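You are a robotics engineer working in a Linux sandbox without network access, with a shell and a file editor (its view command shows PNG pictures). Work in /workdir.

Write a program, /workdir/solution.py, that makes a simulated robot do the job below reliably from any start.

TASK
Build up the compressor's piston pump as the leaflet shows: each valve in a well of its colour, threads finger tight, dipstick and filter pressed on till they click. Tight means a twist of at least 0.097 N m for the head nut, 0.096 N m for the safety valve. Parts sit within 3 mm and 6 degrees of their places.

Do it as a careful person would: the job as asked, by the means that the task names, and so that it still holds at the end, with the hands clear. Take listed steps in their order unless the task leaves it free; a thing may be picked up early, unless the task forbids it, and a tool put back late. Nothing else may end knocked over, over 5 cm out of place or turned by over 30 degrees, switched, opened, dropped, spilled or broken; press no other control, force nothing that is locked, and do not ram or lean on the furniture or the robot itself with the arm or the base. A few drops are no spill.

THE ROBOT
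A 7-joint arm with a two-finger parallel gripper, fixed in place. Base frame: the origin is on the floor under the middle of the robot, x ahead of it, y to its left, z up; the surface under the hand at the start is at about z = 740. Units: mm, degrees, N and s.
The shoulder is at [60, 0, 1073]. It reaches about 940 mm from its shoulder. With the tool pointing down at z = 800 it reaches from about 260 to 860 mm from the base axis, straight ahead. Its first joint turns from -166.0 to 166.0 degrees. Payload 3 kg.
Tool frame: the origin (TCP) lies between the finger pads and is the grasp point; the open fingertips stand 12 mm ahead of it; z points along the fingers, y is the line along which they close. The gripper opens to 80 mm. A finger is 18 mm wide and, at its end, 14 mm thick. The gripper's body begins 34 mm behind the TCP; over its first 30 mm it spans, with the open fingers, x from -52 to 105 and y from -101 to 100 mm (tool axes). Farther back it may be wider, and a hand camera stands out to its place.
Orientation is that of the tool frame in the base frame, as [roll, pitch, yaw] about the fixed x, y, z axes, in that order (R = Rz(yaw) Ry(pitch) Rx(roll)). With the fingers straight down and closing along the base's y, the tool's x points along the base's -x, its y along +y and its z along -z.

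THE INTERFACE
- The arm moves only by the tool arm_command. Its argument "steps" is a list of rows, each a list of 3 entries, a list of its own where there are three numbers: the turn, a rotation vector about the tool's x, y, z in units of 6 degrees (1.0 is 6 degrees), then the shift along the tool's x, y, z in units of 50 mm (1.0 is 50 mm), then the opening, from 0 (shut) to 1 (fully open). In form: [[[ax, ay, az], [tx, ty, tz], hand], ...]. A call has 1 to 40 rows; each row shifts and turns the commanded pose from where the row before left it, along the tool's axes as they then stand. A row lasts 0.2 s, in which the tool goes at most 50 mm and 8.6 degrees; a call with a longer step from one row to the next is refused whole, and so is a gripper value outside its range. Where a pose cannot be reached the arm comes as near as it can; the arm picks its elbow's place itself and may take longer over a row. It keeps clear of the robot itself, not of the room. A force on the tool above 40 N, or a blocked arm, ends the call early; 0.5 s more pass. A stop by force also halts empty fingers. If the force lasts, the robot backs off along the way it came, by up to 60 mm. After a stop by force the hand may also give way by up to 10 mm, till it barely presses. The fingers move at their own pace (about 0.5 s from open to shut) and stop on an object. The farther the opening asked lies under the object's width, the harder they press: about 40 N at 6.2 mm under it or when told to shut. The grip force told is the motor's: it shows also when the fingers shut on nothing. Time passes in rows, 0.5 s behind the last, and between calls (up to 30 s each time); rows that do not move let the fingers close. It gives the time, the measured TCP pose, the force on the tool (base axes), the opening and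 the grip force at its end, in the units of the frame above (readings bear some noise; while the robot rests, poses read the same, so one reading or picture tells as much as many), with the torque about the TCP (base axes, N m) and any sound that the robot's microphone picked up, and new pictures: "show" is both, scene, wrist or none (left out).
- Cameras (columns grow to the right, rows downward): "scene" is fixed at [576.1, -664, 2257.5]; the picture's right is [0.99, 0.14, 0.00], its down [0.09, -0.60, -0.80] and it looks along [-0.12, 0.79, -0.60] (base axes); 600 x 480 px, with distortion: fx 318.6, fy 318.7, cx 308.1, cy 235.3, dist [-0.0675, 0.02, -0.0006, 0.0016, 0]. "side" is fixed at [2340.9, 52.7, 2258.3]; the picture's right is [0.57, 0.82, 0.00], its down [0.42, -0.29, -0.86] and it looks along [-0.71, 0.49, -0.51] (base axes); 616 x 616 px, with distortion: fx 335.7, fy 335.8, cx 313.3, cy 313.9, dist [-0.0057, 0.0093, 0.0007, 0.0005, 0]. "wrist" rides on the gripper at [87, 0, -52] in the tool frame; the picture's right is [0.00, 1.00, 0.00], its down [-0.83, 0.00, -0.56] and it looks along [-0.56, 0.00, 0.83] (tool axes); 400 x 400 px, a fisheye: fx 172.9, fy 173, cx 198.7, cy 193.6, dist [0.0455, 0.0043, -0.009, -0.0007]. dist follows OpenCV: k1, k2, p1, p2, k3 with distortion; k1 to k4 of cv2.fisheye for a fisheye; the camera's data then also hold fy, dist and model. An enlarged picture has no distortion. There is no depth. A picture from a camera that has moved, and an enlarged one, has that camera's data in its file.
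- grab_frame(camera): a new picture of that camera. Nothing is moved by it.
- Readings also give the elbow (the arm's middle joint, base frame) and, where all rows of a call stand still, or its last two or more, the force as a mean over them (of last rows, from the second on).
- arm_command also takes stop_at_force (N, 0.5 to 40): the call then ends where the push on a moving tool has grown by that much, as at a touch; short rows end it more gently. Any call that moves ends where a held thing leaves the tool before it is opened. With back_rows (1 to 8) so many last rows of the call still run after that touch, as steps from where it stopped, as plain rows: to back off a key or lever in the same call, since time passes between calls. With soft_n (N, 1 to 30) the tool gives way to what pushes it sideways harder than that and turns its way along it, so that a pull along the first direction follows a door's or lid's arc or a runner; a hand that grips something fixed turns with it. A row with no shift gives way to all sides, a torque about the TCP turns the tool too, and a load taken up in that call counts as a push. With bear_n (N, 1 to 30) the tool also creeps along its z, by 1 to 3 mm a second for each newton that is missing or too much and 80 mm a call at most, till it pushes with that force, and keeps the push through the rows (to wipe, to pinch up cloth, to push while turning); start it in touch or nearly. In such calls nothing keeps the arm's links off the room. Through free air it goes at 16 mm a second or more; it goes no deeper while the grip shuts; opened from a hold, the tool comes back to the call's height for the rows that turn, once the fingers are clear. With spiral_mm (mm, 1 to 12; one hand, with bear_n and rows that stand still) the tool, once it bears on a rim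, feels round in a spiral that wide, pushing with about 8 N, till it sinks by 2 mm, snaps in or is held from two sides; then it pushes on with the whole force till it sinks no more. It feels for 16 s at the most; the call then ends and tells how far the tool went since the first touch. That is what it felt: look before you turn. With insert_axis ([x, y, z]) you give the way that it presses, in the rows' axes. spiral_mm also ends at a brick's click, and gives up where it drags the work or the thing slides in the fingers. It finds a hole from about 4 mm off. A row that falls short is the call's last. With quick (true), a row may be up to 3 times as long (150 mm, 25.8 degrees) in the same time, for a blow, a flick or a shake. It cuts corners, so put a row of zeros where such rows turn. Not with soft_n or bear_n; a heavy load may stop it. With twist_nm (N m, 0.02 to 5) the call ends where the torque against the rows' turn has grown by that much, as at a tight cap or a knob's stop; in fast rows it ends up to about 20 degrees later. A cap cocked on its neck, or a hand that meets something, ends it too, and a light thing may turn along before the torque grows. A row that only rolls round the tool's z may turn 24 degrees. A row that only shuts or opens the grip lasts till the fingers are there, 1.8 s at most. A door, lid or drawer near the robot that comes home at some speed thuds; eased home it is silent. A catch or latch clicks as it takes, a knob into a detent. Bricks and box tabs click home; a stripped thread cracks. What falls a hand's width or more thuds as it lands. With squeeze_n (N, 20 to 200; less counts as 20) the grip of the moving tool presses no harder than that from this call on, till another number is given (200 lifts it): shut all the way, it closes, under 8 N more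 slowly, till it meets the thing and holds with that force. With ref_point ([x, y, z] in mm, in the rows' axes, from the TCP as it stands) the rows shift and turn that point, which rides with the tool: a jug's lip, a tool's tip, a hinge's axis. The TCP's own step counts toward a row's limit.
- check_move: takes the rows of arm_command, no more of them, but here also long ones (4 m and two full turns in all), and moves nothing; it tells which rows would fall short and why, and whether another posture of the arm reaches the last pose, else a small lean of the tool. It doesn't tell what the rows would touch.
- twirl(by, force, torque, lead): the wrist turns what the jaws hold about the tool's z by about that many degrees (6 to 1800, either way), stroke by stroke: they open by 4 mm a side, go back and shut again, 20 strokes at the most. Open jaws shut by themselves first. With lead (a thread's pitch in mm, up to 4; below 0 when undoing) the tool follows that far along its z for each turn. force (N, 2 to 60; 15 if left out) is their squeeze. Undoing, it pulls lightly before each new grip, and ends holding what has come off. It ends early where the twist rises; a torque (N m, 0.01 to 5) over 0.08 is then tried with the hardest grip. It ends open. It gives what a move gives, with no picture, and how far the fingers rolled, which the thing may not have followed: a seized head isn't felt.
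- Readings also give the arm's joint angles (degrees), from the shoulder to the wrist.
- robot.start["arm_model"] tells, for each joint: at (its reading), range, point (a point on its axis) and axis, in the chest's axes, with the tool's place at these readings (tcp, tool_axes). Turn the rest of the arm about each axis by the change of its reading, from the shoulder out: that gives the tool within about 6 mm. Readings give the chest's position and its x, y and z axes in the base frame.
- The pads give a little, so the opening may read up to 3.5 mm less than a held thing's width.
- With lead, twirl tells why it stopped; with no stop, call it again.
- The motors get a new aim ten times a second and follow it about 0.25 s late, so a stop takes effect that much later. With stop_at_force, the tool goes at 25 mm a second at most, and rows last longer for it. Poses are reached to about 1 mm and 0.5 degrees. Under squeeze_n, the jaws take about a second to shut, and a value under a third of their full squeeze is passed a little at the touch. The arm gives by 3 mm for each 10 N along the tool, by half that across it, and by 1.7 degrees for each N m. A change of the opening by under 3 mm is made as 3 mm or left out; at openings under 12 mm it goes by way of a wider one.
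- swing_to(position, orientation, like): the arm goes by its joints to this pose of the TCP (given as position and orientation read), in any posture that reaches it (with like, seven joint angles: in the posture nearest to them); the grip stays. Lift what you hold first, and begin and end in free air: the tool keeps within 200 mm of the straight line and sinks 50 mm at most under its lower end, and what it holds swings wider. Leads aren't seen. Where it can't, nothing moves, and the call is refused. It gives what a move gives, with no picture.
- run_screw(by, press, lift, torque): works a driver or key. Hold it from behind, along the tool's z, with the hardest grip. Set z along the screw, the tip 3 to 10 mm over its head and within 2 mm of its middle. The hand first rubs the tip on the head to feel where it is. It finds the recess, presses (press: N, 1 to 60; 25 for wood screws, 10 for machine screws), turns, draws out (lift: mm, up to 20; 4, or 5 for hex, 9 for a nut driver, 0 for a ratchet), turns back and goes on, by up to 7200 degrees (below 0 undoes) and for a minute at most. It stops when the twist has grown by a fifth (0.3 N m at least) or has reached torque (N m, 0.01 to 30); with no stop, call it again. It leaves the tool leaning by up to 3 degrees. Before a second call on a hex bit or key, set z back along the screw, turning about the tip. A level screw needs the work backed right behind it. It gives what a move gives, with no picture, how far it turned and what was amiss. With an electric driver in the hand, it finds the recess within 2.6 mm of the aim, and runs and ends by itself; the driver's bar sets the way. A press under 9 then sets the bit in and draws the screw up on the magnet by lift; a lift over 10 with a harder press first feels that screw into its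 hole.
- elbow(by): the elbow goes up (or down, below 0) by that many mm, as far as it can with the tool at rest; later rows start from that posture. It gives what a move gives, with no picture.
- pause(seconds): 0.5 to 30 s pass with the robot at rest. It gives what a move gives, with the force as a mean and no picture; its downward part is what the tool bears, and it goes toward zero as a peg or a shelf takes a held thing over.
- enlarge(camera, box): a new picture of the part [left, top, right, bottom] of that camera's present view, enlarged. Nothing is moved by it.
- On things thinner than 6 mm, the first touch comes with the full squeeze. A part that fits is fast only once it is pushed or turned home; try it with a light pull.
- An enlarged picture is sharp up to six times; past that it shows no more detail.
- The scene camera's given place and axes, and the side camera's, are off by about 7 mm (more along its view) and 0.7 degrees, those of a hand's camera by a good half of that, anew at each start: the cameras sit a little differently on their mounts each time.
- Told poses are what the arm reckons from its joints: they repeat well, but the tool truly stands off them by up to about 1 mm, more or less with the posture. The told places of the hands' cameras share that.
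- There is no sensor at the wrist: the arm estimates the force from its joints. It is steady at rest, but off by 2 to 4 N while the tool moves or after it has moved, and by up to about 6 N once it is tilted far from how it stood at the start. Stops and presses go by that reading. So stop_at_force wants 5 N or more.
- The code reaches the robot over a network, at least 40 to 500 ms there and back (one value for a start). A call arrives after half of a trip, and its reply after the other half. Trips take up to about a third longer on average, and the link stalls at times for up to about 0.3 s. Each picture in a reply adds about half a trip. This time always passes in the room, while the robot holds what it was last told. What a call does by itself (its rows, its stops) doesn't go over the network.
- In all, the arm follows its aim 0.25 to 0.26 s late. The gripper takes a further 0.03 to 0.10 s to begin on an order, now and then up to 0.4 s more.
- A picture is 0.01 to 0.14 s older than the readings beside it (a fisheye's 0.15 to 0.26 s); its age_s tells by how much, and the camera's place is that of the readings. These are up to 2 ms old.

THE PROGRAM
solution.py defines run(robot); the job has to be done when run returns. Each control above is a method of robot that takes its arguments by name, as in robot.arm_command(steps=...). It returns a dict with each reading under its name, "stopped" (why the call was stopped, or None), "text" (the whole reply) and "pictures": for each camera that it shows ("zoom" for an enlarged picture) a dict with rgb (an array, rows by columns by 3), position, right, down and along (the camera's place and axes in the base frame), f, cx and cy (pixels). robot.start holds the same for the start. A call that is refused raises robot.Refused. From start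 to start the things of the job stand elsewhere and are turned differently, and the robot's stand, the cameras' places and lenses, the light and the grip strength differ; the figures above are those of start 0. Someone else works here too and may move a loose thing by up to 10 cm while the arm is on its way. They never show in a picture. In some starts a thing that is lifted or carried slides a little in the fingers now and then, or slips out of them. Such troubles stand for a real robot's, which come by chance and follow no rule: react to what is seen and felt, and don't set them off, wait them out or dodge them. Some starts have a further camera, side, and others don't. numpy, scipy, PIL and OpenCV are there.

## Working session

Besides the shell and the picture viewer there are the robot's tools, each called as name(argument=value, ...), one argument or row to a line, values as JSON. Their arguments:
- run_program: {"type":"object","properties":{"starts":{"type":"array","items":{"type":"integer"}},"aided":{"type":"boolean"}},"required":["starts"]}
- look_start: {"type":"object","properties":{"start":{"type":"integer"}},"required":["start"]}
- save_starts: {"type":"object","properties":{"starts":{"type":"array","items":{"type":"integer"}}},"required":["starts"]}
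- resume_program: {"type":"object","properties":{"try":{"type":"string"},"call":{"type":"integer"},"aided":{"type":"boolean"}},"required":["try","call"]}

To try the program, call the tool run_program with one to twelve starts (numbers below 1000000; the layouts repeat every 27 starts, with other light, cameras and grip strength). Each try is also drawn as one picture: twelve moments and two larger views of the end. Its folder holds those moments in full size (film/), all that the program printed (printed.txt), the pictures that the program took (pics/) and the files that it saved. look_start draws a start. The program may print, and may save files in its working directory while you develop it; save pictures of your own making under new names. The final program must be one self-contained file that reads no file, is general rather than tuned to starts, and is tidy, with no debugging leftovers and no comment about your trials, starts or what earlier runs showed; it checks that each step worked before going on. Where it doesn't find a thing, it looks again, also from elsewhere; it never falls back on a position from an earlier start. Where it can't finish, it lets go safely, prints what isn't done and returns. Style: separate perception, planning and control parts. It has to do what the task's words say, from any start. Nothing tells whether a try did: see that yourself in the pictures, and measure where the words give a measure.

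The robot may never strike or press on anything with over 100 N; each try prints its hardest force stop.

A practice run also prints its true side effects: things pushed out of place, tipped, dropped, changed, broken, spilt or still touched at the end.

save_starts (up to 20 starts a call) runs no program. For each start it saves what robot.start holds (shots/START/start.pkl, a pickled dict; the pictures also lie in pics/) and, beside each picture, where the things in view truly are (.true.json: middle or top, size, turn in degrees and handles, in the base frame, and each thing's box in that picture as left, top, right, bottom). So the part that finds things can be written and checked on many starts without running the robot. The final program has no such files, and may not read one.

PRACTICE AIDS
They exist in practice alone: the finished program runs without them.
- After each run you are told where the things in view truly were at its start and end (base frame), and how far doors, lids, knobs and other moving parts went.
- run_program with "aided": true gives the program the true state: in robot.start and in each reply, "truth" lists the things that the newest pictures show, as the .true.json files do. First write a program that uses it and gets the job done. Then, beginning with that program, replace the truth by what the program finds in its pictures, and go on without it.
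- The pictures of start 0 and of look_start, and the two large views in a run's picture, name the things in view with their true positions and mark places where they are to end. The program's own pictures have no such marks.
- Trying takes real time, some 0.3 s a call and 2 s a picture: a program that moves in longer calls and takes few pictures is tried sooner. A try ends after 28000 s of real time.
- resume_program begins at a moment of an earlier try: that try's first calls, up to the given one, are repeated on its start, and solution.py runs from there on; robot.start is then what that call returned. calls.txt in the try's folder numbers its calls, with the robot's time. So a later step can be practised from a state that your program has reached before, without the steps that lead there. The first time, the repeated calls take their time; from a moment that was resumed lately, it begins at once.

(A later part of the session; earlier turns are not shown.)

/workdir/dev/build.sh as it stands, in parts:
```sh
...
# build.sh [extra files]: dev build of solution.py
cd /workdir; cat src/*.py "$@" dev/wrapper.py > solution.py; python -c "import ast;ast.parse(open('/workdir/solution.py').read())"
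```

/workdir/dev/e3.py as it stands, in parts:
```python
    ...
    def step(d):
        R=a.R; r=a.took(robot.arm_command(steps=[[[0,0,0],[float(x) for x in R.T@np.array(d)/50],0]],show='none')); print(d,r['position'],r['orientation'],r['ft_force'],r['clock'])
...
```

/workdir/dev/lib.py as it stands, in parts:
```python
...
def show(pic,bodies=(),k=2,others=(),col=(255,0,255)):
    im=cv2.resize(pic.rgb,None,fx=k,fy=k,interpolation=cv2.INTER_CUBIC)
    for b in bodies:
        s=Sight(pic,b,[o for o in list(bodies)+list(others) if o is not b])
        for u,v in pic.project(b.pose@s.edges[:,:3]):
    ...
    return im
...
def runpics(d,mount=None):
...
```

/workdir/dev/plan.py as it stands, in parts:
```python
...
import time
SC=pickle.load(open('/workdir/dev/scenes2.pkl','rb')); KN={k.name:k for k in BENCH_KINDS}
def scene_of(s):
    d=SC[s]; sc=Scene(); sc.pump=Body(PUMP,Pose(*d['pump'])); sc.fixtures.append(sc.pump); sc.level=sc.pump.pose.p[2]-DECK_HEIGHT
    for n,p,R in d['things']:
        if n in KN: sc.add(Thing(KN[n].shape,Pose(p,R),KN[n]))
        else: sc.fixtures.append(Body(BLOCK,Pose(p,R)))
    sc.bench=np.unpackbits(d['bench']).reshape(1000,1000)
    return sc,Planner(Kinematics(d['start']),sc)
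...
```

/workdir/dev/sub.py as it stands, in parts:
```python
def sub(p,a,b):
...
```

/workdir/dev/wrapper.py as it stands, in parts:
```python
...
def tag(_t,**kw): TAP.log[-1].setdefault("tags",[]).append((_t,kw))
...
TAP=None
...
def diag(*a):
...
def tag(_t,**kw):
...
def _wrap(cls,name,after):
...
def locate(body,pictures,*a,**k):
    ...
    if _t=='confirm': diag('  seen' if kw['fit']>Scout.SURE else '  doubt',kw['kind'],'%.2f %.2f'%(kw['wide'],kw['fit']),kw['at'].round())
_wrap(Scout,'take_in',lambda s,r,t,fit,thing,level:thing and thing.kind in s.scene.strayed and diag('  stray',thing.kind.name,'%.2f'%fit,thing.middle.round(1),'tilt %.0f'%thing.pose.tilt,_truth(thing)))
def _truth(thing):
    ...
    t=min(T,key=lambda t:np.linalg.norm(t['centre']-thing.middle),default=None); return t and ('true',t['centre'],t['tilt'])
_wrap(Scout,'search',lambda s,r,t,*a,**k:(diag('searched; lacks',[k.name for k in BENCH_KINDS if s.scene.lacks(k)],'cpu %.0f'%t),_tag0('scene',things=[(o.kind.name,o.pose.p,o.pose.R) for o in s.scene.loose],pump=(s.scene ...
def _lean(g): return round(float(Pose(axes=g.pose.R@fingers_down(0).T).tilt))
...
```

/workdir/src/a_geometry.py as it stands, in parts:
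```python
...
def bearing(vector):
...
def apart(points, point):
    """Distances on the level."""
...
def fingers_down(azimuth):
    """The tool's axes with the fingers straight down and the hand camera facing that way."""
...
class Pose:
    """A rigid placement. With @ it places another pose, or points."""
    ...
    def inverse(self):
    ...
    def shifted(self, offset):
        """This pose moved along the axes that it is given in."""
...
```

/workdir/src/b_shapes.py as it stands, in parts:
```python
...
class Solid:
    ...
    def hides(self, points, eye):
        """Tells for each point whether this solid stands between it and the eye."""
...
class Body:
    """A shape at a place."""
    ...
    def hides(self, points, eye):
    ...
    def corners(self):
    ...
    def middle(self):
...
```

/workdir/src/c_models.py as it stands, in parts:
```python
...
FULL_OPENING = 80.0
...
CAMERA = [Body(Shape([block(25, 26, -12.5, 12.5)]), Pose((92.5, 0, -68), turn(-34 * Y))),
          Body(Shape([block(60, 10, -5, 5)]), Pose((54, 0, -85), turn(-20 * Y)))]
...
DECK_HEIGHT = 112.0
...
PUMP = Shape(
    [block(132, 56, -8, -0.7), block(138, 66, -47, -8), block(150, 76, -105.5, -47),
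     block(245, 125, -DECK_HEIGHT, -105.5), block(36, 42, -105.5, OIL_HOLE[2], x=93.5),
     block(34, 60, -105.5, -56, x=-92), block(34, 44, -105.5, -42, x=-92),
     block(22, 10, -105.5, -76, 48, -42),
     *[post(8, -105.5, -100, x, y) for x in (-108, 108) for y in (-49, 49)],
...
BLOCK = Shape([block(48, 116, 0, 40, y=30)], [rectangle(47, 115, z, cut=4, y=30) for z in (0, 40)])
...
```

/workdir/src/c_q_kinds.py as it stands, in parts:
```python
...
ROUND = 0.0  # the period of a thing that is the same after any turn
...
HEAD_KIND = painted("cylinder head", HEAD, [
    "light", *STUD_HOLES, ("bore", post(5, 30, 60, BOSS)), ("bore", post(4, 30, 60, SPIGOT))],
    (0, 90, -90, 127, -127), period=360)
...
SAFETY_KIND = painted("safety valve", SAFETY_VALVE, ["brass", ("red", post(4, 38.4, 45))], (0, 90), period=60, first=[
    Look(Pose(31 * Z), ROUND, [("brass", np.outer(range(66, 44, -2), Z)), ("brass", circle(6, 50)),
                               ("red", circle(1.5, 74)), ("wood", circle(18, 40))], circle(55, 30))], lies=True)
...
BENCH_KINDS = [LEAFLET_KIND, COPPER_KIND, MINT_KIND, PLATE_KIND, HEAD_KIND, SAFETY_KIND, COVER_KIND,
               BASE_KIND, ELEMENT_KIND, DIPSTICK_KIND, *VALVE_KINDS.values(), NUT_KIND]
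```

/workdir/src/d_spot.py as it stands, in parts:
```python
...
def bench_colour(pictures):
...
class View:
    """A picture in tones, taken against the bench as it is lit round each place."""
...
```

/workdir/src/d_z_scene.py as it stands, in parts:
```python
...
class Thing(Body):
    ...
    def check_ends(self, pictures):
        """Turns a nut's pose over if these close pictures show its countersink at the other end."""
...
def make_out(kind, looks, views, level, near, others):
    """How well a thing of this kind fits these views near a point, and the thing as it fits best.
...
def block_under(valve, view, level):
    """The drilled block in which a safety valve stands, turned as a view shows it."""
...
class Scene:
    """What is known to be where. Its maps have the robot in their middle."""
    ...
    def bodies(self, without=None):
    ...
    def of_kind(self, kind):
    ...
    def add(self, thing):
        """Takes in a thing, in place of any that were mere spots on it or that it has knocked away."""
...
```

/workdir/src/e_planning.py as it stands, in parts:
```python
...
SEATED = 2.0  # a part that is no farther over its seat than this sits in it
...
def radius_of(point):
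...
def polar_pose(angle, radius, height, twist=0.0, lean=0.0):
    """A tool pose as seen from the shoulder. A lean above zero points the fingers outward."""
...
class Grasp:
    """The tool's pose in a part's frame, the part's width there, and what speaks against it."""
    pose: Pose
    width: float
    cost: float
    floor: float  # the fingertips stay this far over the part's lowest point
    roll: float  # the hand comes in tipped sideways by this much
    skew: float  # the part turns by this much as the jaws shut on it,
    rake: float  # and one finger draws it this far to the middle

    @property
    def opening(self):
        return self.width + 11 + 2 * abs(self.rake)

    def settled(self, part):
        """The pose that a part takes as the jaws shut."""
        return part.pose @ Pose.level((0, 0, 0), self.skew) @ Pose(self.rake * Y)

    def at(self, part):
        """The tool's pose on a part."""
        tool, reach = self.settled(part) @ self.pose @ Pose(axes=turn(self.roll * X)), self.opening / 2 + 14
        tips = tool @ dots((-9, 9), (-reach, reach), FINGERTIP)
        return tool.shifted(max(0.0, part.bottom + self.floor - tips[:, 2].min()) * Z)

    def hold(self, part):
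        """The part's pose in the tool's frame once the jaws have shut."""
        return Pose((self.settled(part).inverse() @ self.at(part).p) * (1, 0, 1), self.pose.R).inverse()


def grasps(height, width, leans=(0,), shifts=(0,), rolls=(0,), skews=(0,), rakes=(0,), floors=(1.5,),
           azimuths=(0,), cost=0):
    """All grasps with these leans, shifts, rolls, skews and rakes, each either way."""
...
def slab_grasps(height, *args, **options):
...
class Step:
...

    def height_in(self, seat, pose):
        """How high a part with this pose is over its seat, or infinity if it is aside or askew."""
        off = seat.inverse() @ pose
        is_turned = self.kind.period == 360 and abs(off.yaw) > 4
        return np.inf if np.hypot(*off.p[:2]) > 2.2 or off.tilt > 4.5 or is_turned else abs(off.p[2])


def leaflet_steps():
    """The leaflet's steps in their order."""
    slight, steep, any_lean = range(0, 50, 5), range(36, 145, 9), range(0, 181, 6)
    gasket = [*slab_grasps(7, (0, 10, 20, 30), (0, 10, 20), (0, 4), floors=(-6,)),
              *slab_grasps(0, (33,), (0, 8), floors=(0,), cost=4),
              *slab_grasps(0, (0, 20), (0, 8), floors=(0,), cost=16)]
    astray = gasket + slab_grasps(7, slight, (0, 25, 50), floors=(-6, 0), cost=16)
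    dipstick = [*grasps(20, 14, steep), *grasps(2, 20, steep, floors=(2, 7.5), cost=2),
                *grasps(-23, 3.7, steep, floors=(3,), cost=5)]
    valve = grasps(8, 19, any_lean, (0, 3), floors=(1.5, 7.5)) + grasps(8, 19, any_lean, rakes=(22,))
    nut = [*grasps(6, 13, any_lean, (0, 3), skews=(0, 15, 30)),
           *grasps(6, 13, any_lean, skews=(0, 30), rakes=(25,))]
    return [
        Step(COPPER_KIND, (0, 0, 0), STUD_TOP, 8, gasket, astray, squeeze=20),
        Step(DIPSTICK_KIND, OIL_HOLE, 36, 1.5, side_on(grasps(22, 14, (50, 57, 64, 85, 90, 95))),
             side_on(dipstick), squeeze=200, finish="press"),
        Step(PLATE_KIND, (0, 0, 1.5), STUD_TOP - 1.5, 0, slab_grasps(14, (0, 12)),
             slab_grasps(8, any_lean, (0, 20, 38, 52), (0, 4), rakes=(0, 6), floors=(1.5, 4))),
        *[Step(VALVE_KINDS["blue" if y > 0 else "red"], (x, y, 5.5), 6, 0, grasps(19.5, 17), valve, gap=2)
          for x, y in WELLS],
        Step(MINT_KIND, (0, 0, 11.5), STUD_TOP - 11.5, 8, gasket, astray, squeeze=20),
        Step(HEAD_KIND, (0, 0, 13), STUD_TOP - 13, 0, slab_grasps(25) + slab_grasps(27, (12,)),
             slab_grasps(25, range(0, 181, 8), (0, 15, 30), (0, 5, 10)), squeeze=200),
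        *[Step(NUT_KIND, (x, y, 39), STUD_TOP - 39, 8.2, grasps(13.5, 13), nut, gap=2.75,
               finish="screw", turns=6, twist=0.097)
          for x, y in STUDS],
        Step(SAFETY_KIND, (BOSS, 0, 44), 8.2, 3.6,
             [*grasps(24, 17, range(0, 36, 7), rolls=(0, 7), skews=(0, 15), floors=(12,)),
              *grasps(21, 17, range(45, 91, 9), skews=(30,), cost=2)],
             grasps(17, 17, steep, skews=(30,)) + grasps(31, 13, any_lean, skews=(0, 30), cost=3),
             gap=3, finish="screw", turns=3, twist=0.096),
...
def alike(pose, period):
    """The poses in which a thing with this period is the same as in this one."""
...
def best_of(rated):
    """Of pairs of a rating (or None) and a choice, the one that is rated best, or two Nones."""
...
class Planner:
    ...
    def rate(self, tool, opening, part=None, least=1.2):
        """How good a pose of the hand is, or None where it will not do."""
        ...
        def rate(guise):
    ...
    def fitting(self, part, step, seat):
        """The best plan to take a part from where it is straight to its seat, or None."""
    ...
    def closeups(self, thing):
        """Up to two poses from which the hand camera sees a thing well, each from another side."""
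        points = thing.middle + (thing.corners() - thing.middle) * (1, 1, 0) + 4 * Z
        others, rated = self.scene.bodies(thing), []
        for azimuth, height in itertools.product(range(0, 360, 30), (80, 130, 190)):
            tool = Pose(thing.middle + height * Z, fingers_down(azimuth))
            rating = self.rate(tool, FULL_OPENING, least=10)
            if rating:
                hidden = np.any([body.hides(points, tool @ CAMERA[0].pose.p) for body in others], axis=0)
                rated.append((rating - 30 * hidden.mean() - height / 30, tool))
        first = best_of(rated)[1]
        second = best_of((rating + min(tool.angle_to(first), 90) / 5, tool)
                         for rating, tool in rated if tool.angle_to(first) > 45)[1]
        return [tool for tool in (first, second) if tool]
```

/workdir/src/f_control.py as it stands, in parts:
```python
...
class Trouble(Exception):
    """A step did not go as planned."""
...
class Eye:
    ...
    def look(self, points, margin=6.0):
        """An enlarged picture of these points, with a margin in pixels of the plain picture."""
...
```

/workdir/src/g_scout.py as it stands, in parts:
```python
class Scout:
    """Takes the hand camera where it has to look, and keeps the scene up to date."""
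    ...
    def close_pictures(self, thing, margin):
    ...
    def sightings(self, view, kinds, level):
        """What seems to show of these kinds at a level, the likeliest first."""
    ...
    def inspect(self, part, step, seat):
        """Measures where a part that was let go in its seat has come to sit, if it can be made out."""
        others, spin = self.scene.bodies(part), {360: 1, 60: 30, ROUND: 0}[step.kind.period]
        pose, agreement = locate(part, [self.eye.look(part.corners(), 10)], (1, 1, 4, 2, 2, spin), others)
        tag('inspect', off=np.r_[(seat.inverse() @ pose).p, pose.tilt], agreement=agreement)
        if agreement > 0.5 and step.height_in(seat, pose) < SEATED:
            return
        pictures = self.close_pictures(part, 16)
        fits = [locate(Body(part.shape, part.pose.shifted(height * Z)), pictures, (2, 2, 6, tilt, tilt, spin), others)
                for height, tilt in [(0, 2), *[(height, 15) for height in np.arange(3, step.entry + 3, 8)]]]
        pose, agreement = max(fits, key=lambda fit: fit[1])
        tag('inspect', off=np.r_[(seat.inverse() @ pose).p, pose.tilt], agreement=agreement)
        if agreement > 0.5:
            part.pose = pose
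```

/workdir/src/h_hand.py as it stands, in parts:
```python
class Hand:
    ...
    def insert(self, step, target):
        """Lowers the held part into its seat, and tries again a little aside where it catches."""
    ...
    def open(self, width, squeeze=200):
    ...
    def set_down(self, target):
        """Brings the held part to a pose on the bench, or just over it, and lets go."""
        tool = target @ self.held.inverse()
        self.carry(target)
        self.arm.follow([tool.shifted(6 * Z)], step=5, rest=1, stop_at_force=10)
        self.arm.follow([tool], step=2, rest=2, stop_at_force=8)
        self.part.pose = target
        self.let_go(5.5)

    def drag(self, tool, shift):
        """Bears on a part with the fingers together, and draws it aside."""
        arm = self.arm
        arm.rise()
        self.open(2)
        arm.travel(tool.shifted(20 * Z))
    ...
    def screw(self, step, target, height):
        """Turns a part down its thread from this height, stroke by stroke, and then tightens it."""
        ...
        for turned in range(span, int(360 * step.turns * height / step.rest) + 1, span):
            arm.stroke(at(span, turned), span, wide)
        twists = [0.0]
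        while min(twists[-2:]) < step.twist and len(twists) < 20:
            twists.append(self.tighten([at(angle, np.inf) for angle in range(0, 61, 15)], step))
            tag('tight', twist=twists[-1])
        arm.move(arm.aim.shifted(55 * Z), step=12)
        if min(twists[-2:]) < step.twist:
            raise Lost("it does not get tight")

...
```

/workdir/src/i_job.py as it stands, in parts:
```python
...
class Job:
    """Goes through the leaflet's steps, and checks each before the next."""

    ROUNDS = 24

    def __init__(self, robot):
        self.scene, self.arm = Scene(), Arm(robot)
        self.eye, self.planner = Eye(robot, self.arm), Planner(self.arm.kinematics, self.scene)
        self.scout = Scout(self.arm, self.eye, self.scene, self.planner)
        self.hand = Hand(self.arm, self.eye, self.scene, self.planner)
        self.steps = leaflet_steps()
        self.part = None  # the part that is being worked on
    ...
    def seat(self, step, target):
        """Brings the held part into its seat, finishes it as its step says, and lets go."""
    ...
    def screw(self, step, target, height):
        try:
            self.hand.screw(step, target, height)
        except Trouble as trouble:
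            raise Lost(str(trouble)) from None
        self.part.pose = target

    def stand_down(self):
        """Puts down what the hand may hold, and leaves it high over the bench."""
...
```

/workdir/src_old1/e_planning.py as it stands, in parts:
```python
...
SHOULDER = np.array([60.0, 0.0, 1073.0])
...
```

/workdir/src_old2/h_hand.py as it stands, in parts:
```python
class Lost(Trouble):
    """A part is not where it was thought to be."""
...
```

```bash
cd /workdir && cat > /tmp/e2.py <<'E'
import sys; sys.path.insert(0,'/workdir/dev')
from sub import sub
sub('src/g_scout.py','''        others, spin = self.scene.bodies(part), {360: 1, 60: 30, ROUND: 0}[step.kind.period]
        pose, agreement = locate(part, [self.eye.look(part.corners(), 10)], (1, 1, 4, 2, 2, spin), others)
        tag('inspect', off=np.r_[(seat.inverse() @ pose).p, pose.tilt], agreement=agreement)
        if agreement > 0.5 and step.height_in(seat, pose) < SEATED:
            return
        pictures = self.close_pictures(part, 16)
        fits = [locate(Body(part.shape, part.pose.shifted(height * Z)), pictures, (2, 2, 6, tilt, tilt, spin), others)
                for height, tilt in [(0, 2), *[(height, 15) for height in np.arange(3, step.entry + 3, 8)]]]
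        pose, agreement = max(fits, key=lambda fit: fit[1])
        tag('inspect', off=np.r_[(seat.inverse() @ pose).p, pose.tilt], agreement=agreement)
        if agreement > 0.5:
            part.pose = pose
''','''        picture = self.eye.look(part.corners(), 10)
        pose, agreement = locate(part, [picture], (1, 1, 4, 2, 2, step.spin), self.scene.bodies(part))
        tag('inspect', off=np.r_[(seat.inverse() @ pose).p, pose.tilt], agreement=agreement)
        if agreement < 0.5 or step.height_in(seat, pose) > SEATED:
            self.look_round_seat(part, step)

    def look_round_seat(self, part, step):
        """Measures from two sides a part that is in its seat or caught over it. Returns whether it could."""
        pictures, others = self.close_pictures(part, 16), self.scene.bodies(part)
        guesses = [(0, 2), *[(height, 15) for height in np.arange(3, step.entry + 3, 8)]]
        fits = [locate(Body(part.shape, part.pose.shifted(height * Z)), pictures,
                       (2, 2, 6, tilt, tilt, step.spin), others) for height, tilt in guesses]
        agreement, pose = best_of((agreement, pose) for pose, agreement in fits
                                  if agreement > 0.5 and pose.p[2] > part.pose.p[2] - 3)
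        tag('inspect', off=np.r_[(part.pose.inverse() @ (pose or part.pose)).p, (pose or part.pose).tilt], agreement=agreement or 0)
        if pose:
            part.pose = pose
            part.check_ends(pictures)
        return pose is not None
''')
sub('src/e_planning.py','''    def height_in(self, seat, pose):''','''    @property
    def spin(self):
        """How far the part may be turned in its seat before it looks the same again."""
        return {360: 1, 60: 30, ROUND: 0}[self.kind.period]

    def height_in(self, seat, pose):''')
sub('src/i_job.py','''        try:
            self.hand.screw(step, target, height)
        except Trouble as trouble:
            raise Lost(str(trouble)) from None
        self.part.pose = target
''','''        self.part.pose = target
        try:
            self.hand.screw(step, target, height)
        except Trouble as trouble:
            self.hand.open(step.fitting[0].width + 2 * step.gap)
            is_there = self.scout.look_round_seat(self.part, step)
            raise (Trouble if is_there else Lost)(str(trouble)) from None
''')
sub('src/h_hand.py','raise Lost("it does not get tight")','raise Trouble("it does not get tight")')
sub('src/e_planning.py','''        for azimuth, height in itertools.product(range(0, 360, 30), (80, 130, 190)):
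            tool = Pose(thing.middle + height * Z, fingers_down(azimuth))
            rating = self.rate(tool, FULL_OPENING, least=10)
            if rating:
                hidden = np.any([body.hides(points, tool @ CAMERA[0].pose.p) for body in others], axis=0)
                rated.append((rating - 30 * hidden.mean() - height / 30, tool))
''','''        angle, radius = bearing(thing.middle - SHOULDER), radius_of(thing.middle)
        for twist, height, lean in itertools.product(range(0, 360, 30), (80, 130, 190), (0, 22, -15)):
            tool = polar_pose(angle, radius, thing.middle[2], twist, lean) @ Pose(-height * Z)
            rating = self.rate(tool, FULL_OPENING, least=10)
            if rating:
                hidden = np.any([body.hides(points, tool @ CAMERA[0].pose.p) for body in others], axis=0)
                rated.append((rating - 30 * hidden.mean() - height / 30 - abs(lean) / 3, tool))
''')
sub('src/e_planning.py','''    valve = grasps(8, 19, any_lean, (0, 3), floors=(1.5, 7.5)) + grasps(8, 19, any_lean, rakes=(22,))
    nut = [*grasps(6, 13, any_lean, (0, 3), skews=(0, 15, 30)),
           *grasps(6, 13, any_lean, skews=(0, 30), rakes=(25,))]
''','''    valve = [*grasps(8, 19, any_lean, (0, 3), floors=(1.5, 7.5)),
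             *grasps(8, 19, any_lean, (0, 3), rakes=(14, 24))]
    nut = [*grasps(6, 13, any_lean, (0, 3), skews=(0, 15, 30)),
           *grasps(6, 13, range(0, 25, 3), (0, 3), skews=(0, 15, 30), rakes=(15, 27))]
    by_its_bosses = grasps(36, 63, range(60, 121, 6), (2.5,), azimuths=(90, 270), cost=3)
    head = [*slab_grasps(25, range(0, 181, 8), (0, 15, 30), (0, 5, 10)),
            *[grasp for grasp in by_its_bosses if grasp.pose.p[0] > 0]]
''')
sub('src/e_planning.py','''slab_grasps(25) + slab_grasps(27, (12,)),
             slab_grasps(25, range(0, 181, 8), (0, 15, 30), (0, 5, 10)), squeeze=200),''','''slab_grasps(25) + slab_grasps(27, (12,)),
             head, squeeze=200),''')
sub('src/i_job.py','ROUNDS = 24','ROUNDS = 30')
sub('dev/wrapper.py',"lambda s,r,t,fit,thing,level:thing and","lambda s,r,t,fit,thing,view:thing and")
sub('dev/wrapper.py',"things=[(o.kind.name,o.pose.p,o.pose.R) for o in s.scene.loose],","things=[(o.kind.name,o.pose.p,o.pose.R) for o in s.scene.loose]+[('block2',o.pose.p,o.pose.R) for o in s.scene.fixtures if o.shape is BLOCK],")
sub('dev/plan.py',"else: sc.fixtures.append(Body(BLOCK,Pose(p,R)))","""elif n=='block2': sc.fixtures.append(Body(BLOCK,Pose(p,R)))
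        else:
            v=[q for m,q,_ in d['things'] if m=='safety valve'][0]; po=min(alike(Pose(p,R),180),key=lambda a:apart(a@(0,-30,0),v)); sc.fixtures.append(Body(BLOCK,po@Pose(-30*Y)))""")
open('/workdir/dev/wrapper.py','a').write('''def _blk(s,r,t,thing,view):
    if thing.kind is SAFETY_KIND:
        b=[o for o in s.scene.fixtures if o.shape is BLOCK]; T=[t for t in getattr(TAP,'last_truth',None) or [] if t['name']=='drilled block']
        b and diag('  block',b[0].middle.round(),round(b[0].pose.yaw),T and (T[0]['centre'],T[0]['yaw']))
_wrap(Scout,'accept',_blk)
_wrap(Thing,'check_ends',lambda s,r,t,*a:r and diag('   turned over ->',round(s.pose.tilt),_truth(s)))
''')
E
python /tmp/e2.py && cat > dev/rp.py <<'E'
"replay helpers"
from lib import *
def state(r,n):
    P,log=runpics(r); sc=Scene(); KN={k.name:k for k in BENCH_KINDS}
    S=[v for e in log[:n] for k,v in e.get('tags',[]) if k=='scene'] or [v for e in log for k,v in e.get('tags',[]) if k=='scene'][:1]
    d=S[-1]; sc.pump=Body(PUMP,Pose(*d['pump'])); sc.fixtures.append(sc.pump); sc.level=sc.pump.pose.p[2]-DECK_HEIGHT
    for m,p,R in d['things']:
        if m in KN: sc.add(Thing(KN[m].shape,Pose(p,R),KN[m]))
    wide=[p for p in P if np.allclose(log[p.n]['args']['box'],Scout.WIDE)]
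    first=next(k for k,e in enumerate(log) if any(t[0]=='pumpag' for t in e.get('tags',[])))
    sc.colour=bench_colour([p for p in wide if p.n<first]); return P,log,sc,wide
E
cat > dev/t9.py <<'E'
from rp import *
def one(r):
    P,log,sc,wide=state(r,0); out=[]
    n=next(k for k,e in enumerate(log) for t,v in e.get('tags',[]) if t=='confirm' and v['kind']=='safety valve' and v['fit']>.45)
    w=[p for p in wide if p.n<n][-1]; v=sc.of_kind(SAFETY_KIND)[0]
    b=block_under(v,View(w,sc.colour,sc.level),sc.level)
    T=next((t for e in log for t in (e.get('reply') or {}).get('truth') or [] if t['name']=='drilled block'),None)
    return r,b.middle.round(),round(b.pose.yaw),T and (T['centre'],T['yaw'])
from multiprocessing import Pool
for r in Pool(2).map(one,[f'039.{k}' for k in range(6)]+[f'040.{k}' for k in range(6,16)]): print(r)
P,log,sc,wide=state('040.10',10000)
sc.loose=[t for t in sc.loose if t.kind is not HEAD_KIND]; sc.strayed.add(HEAD_KIND); S=Scout(None,None,sc,None)
n0=[k for k,e in enumerate(log) if 'left the tool' in ((e.get('reply') or {}).get('stopped') or '')][-1]
for w in [p for p in wide if p.n>n0][:4]:
    V=View(w,sc.colour,sc.level); F=S.sightings(V,[HEAD_KIND],sc.level)
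    print(w.n,[(round(float(l),2),t.middle.round().tolist(),round(t.pose.tilt)) for l,t in F[:4]],[(t['centre'],t['tilt'],t['yaw']) for t in w.truth or [] if t['name']=='cylinder head'])
    if F:
        fit,t=make_out(HEAD_KIND,HEAD_KIND.looks,[V],sc.level,F[0][1].middle,sc.bodies()); print('   ',fit,t.middle,t.pose.tilt)
        if w.n<n0+8: cv2.imwrite('/workdir/view/a.png',show(w,[t])[...,::-1]); pickle.dump((t.pose.p,t.pose.R),open('/tmp/head.pkl','wb'))
E
python dev/t9.py
```

```text
('039.0', array([132., 730., 760.]), -28, ([131.0, 730.0, 760.0], -28.0))
('039.1', array([121., 560., 760.]), -63, ([122.0, 562.0, 760.0], -63.0))
('039.2', array([173., 773., 760.]), -52, ([173.0, 773.0, 760.0], -52.0))
('039.3', array([128., 696., 761.]), -45, None)
('039.4', array([260., 806., 760.]), -29, ([259.0, 806.0, 760.0], -29.0))
('039.5', array([171., 468., 760.]), -74, ([171.0, 470.0, 760.0], -74.0))
('040.6', array([271., 820., 760.]), -15, None)
('040.7', array([188., 674., 761.]), -55, None)
('040.8', array([ 12., 738., 760.]), -44, ([13.0, 737.0, 760.0], -44.0))
('040.9', array([188., 771., 760.]), -44, ([186.0, 771.0, 760.0], -44.0))
('040.10', array([120., 839., 760.]), -59, ([120.0, 838.0, 760.0], -59.0))
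('040.11', array([146., 670., 760.]), -35, ([145.0, 670.0, 760.0], -35.0))
('040.12', array([ 86., 738., 760.]), -51, None)
('040.13', array([ 21., 736., 761.]), -42, ([23.0, 737.0, 760.0], -43.0))
('040.14', array([534., 626., 760.]), -79, ([535.0, 626.0, 760.0], -79.0))
('040.15', array([360., 600., 760.]), -9, ([362.0, 601.0, 760.0], -9.0))
319 [(0.9, [306.0, 405.0, 768.0], 90), (0.88, [279.0, 387.0, 768.0], 90), (0.86, [301.0, 403.0, 762.0], 127), (0.86, [302.0, 402.0, 762.0], 127)] [([305.0, 406.0, 768.0], 90, -53.0)]
    0.5785365069707236 [304.85 406.07 768.34] 89.99999999999999
321 [(0.91, [306.0, 407.0, 768.0], 90), (0.87, [309.0, 404.0, 768.0], 90), (0.86, [303.0, 403.0, 762.0], 127), (0.85, [303.0, 403.0, 762.0], 127)] [([305.0, 406.0, 768.0], 90, -53.0)]
    0.5598867409802102 [283.79 390.51 768.34] 89.99999999999999
323 [(0.95, [306.0, 407.0, 768.0], 90), (0.88, [310.0, 405.0, 768.0], 90), (0.73, [493.0, 602.0, 768.0], 90), (0.71, [474.0, 571.0, 768.0], 90)] [([305.0, 406.0, 768.0], 90, -53.0)]
    0.5512961624463399 [305.77 405.41 768.34] 89.99999999999999
328 [(0.94, [307.0, 408.0, 768.0], 90), (0.88, [310.0, 407.0, 768.0], 90), (0.81, [441.0, 660.0, 768.0], 90), (0.79, [452.0, 685.0, 762.0], 127)] [([305.0, 406.0, 768.0], 90, -53.0)]
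    0.528256965637207 [306.08 406.4  768.34] 89.99999999999999
```

View /workdir/view/a.png

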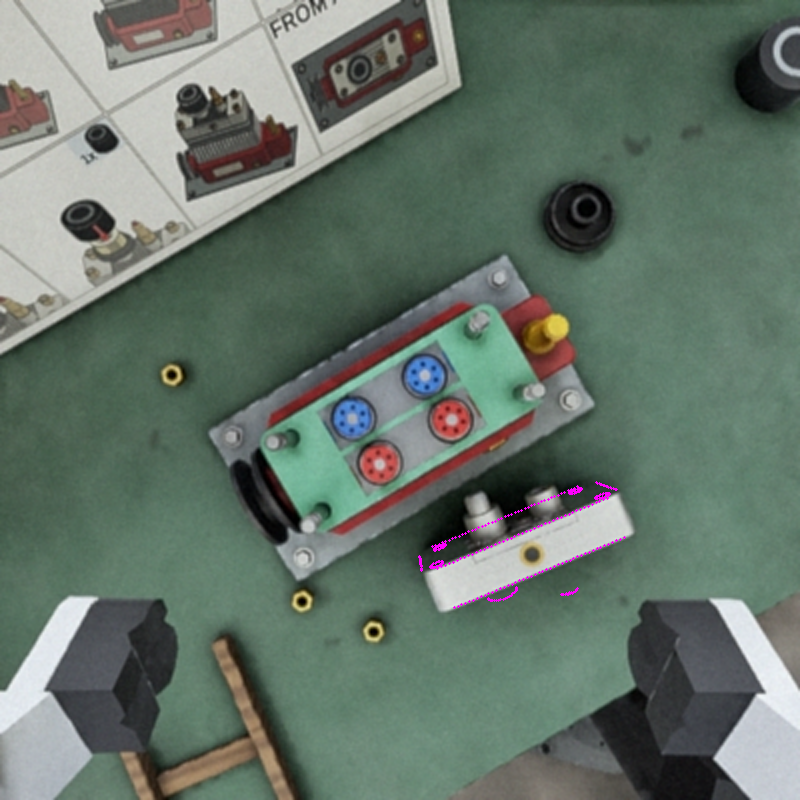

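```bash
cd /workdir && ls && wc -l src/*.py && cat dev/build.sh && cat dev/wrapper.py
```

```text
dev
pics
runs
shots
solution.py
src
src_old1
src_old2
src_old3
src_old4
start0
view
   101 src/a_geometry.py
   156 src/b_shapes.py
   111 src/c_models.py
   127 src/c_q_kinds.py
   211 src/d_perception.py
   113 src/d_spot.py
   157 src/d_z_scene.py
   513 src/e_planning.py
   202 src/f_control.py
   214 src/g_scout.py
   216 src/h_hand.py
   169 src/i_job.py
  2290 total
#!/bin/bash
# build.sh [extra files]: dev build of solution.py
cd /workdir; cat src/*.py "$@" dev/wrapper.py > solution.py; python -c "import ast;ast.parse(open('/workdir/solution.py').read())"


# ---------------- development wrapper (not part of the final program) ----------------
import pickle as _pickle, time as _time, traceback as _tb
np.set_printoptions(precision=2,suppress=True,linewidth=200)
class _Tap:
    def __init__(s, robot):
        s._r=robot; s.start=robot.start; s.Refused=robot.Refused; s.log=[]; s.n=0; s.truth={}; s.pics=[]; s.notes=[]
        s.log.append(dict(name='start',args={},reply=s._strip(robot.start)))
    def _strip(s,r):
        if r.get('truth') is not None: s.last_truth=r['truth']
        r=dict(r); r['pictures']={c:{k:v for k,v in p.items() if k!='rgb'} for c,p in r.get('pictures',{}).items()}; return r
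    def __getattr__(s,name):
        f=getattr(s._r,name)
        def call(**kw):
            s.n+=1
            try: r=f(**kw)
            except s.Refused as e:
                s.log.append(dict(name=name,args=kw,refused=str(e))); raise
            s.log.append(dict(name=name,args=kw,reply=s._strip(r),real=_time.time())); return r
        return call
_zoom=Eye.zoom
def _tapped_zoom(self,box):
    p=_zoom(self,box); p.n=TAP.n
    TAP.log[-1]['pic']=dict(tool=(p.tool.p,p.tool.R),mount=(self.mount.p,self.mount.R),opening=self.arm.opening); return p
Eye.zoom=_tapped_zoom
def tag(_t,**kw): TAP.log[-1].setdefault("tags",[]).append((_t,kw))
_run=run
TAP=None
def run(robot):
    global TAP
    TAP=_Tap(robot); t=_time.process_time()
    try: _run(TAP)
    finally:
        _pickle.dump(TAP.log,open('log.pkl','wb')); print('cpu %.0f s, %d calls'%(_time.process_time()-t,TAP.n))
_DIAG=open('diag.txt','w') if __name__!='offline' else None
def diag(*a):
    c=[e for e in TAP.log if 'clock' in e.get('reply',{})][-1]['reply']['clock']
    print(f'[{TAP.n} {c:.0f}s]',*a,file=_DIAG,flush=True)
_tag0=tag
def tag(_t,**kw):
    _tag0(_t,**kw)
    if _t in('press','inspect','tight','pumpag','host'): diag('   ',_t,*[f'{k}={np.round(np.float64(v),2)}' for k,v in kw.items()])
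def _wrap(cls,name,after):
    f=getattr(cls,name)
    def g(self,*a,**k):
        t=_time.process_time()
        try: r=f(self,*a,**k)
        except Exception as e:
            if not getattr(e,'told',0): diag('   !!',name,repr(e)); e.told=1
            raise
        after(self,r,_time.process_time()-t,*a,**k); return r
    setattr(cls,name,g)
def _p6(p): return np.round(np.r_[p.p,turn_vector(p.R)],1)
_locate=locate
def locate(body,pictures,*a,**k):
    r=_locate(body,pictures,*a,**k); global _LAST; _LAST=r
    TAP.log[pictures[-1].n].setdefault('fits',[]).append(([n for n,v in globals().items() if v is body.shape][:1],(body.pose.p,body.pose.R),(r[0].p,r[0].R),r[1])); return r
_wrap(Scout,'measure_pump',lambda s,r,t,*a:diag('pump',r,s.scene.pump and (s.scene.pump.pose.p,round(s.scene.pump.pose.yaw,1)),'mount',s.eye.mount.p))
_tag1=tag
def tag(_t,**kw):
    _tag1(_t,**kw)
    if _t=='confirm': diag('  seen' if kw['fit']>Scout.SURE else '  doubt',kw['kind'],'%.2f %.2f'%(kw['wide'],kw['fit']),kw['at'].round())
_wrap(Scout,'take_in',lambda s,r,t,fit,thing,view:thing and thing.kind in s.scene.strayed and diag('  stray',thing.kind.name,'%.2f'%fit,thing.middle.round(1),'tilt %.0f'%thing.pose.tilt,_truth(thing)))
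def _truth(thing):
    T=[t for t in getattr(TAP,'last_truth',None) or [] if t['name'].split()[-1]==thing.kind.name.split()[-1]]
    t=min(T,key=lambda t:np.linalg.norm(t['centre']-thing.middle),default=None); return t and ('true',t['centre'],t['tilt'])
_wrap(Scout,'search',lambda s,r,t,*a,**k:(diag('searched; lacks',[k.name for k in BENCH_KINDS if s.scene.lacks(k)],'cpu %.0f'%t),_tag0('scene',things=[(o.kind.name,o.pose.p,o.pose.R) for o in s.scene.loose]+[('block2',o.pose.p,o.pose.R) for o in s.scene.fixtures if o.shape is BLOCK],pump=(s.scene.pump.pose.p,s.scene.pump.pose.R),bench=np.packbits(s.scene.bench))))
def _lean(g): return round(float(Pose(axes=g.pose.R@fingers_down(0).T).tilt))
def _g(g): return 'lean %d'%_lean(g),g.pose.p,'roll %d skew %d rake %d floor %.1f'%(g.roll,g.skew,g.rake,g.floor)
_wrap(Planner,'dragging',lambda s,r,t,part:diag('DRAG',r and (r[0].p-part.middle,180-r[0].tilt,r[1]),'cpu %.0f'%t))
_wrap(Arm,'bear',lambda s,r,t,*a,**k:diag('    bear',a[1:],k,s.force,s.reply['stopped'],[l for l in s.reply['text'].split('\n') if 'spiral' in l or 'touch' in l or 'sank' in l]))
_wrap(Job,'choose',lambda s,r,t,parts,step,seat:r[1] and diag(step.kind.name.upper(),'direct' if r[1].target else 'MOVE','r %.0f'%radius_of(r[0].pose.p),*_g(r[1].grasp),'cpu %.0f'%t))
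_wrap(Hand,'take',lambda s,r,t,part,plan,sq:diag('    took ag %.2f'%_LAST[1],'off',(plan.source.inverse()@part.pose).p.round(1),'op',s.arm.opening))
_wrap(Hand,'look_at_held',lambda s,r,t,reach:(diag('      held',_p6(s.grasp.pose@s.held),'%.2f'%_LAST[1],'lag',s.arm.lag(r)[:3].round(1),'F',s.arm.force.round(),(s.arm.reply['stopped'] or '')[:12])))
_wrap(Hand,'insert',lambda s,r,t,step,target,*a:diag('    in at',_p6(target.inverse()@s.arm.pose@s.held)))
_wrap(Hand,'screw',lambda s,r,t,*a:diag('    screwed'))
_wrap(Hand,'set_down',lambda s,r,t,target:diag('    set down',target.p.round(),'tilt %.0f'%target.tilt))
_wrap(Job,'run',lambda s,r,t,*a:diag('DONE'))
_wrap(Job,'fit',lambda *a:None)
_wrap(Job,'lose',lambda s,r,t:diag('   lost at',s.missed[1].round(),'pump frame',(s.scene.pump.pose.inverse()@s.missed[1]).round()))
_wrap(Planner,'moving',lambda s,r,t,part,*a:diag('moving',part.kind.name,'r %.0f'%radius_of(part.pose.p),*(_g(r.grasp) if r else [None]),'cpu %.0f'%t))
_wrap(Planner,'carrying',lambda s,r,t,start,goal,*a:diag('    way',r and (len(r),[int(p.p[2]-740) for p in r[::3]]),'cpu %.1f'%t))
_wrap(Hand,'carry',lambda s,r,t,*a:diag('    carried; q',s.arm.reply['joint angles']))
def _blk(s,r,t,thing,view):
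    if thing.kind is SAFETY_KIND:
        b=[o for o in s.scene.fixtures if o.shape is BLOCK]; T=[t for t in getattr(TAP,'last_truth',None) or [] if t['name']=='drilled block']
        b and diag('  block',b[0].middle.round(),round(b[0].pose.yaw),T and (T[0]['centre'],T[0]['yaw']))
_wrap(Scout,'accept',_blk)
_wrap(Thing,'check_ends',lambda s,r,t,*a:r and diag('   turned over ->',round(s.pose.tilt),_truth(s)))
```

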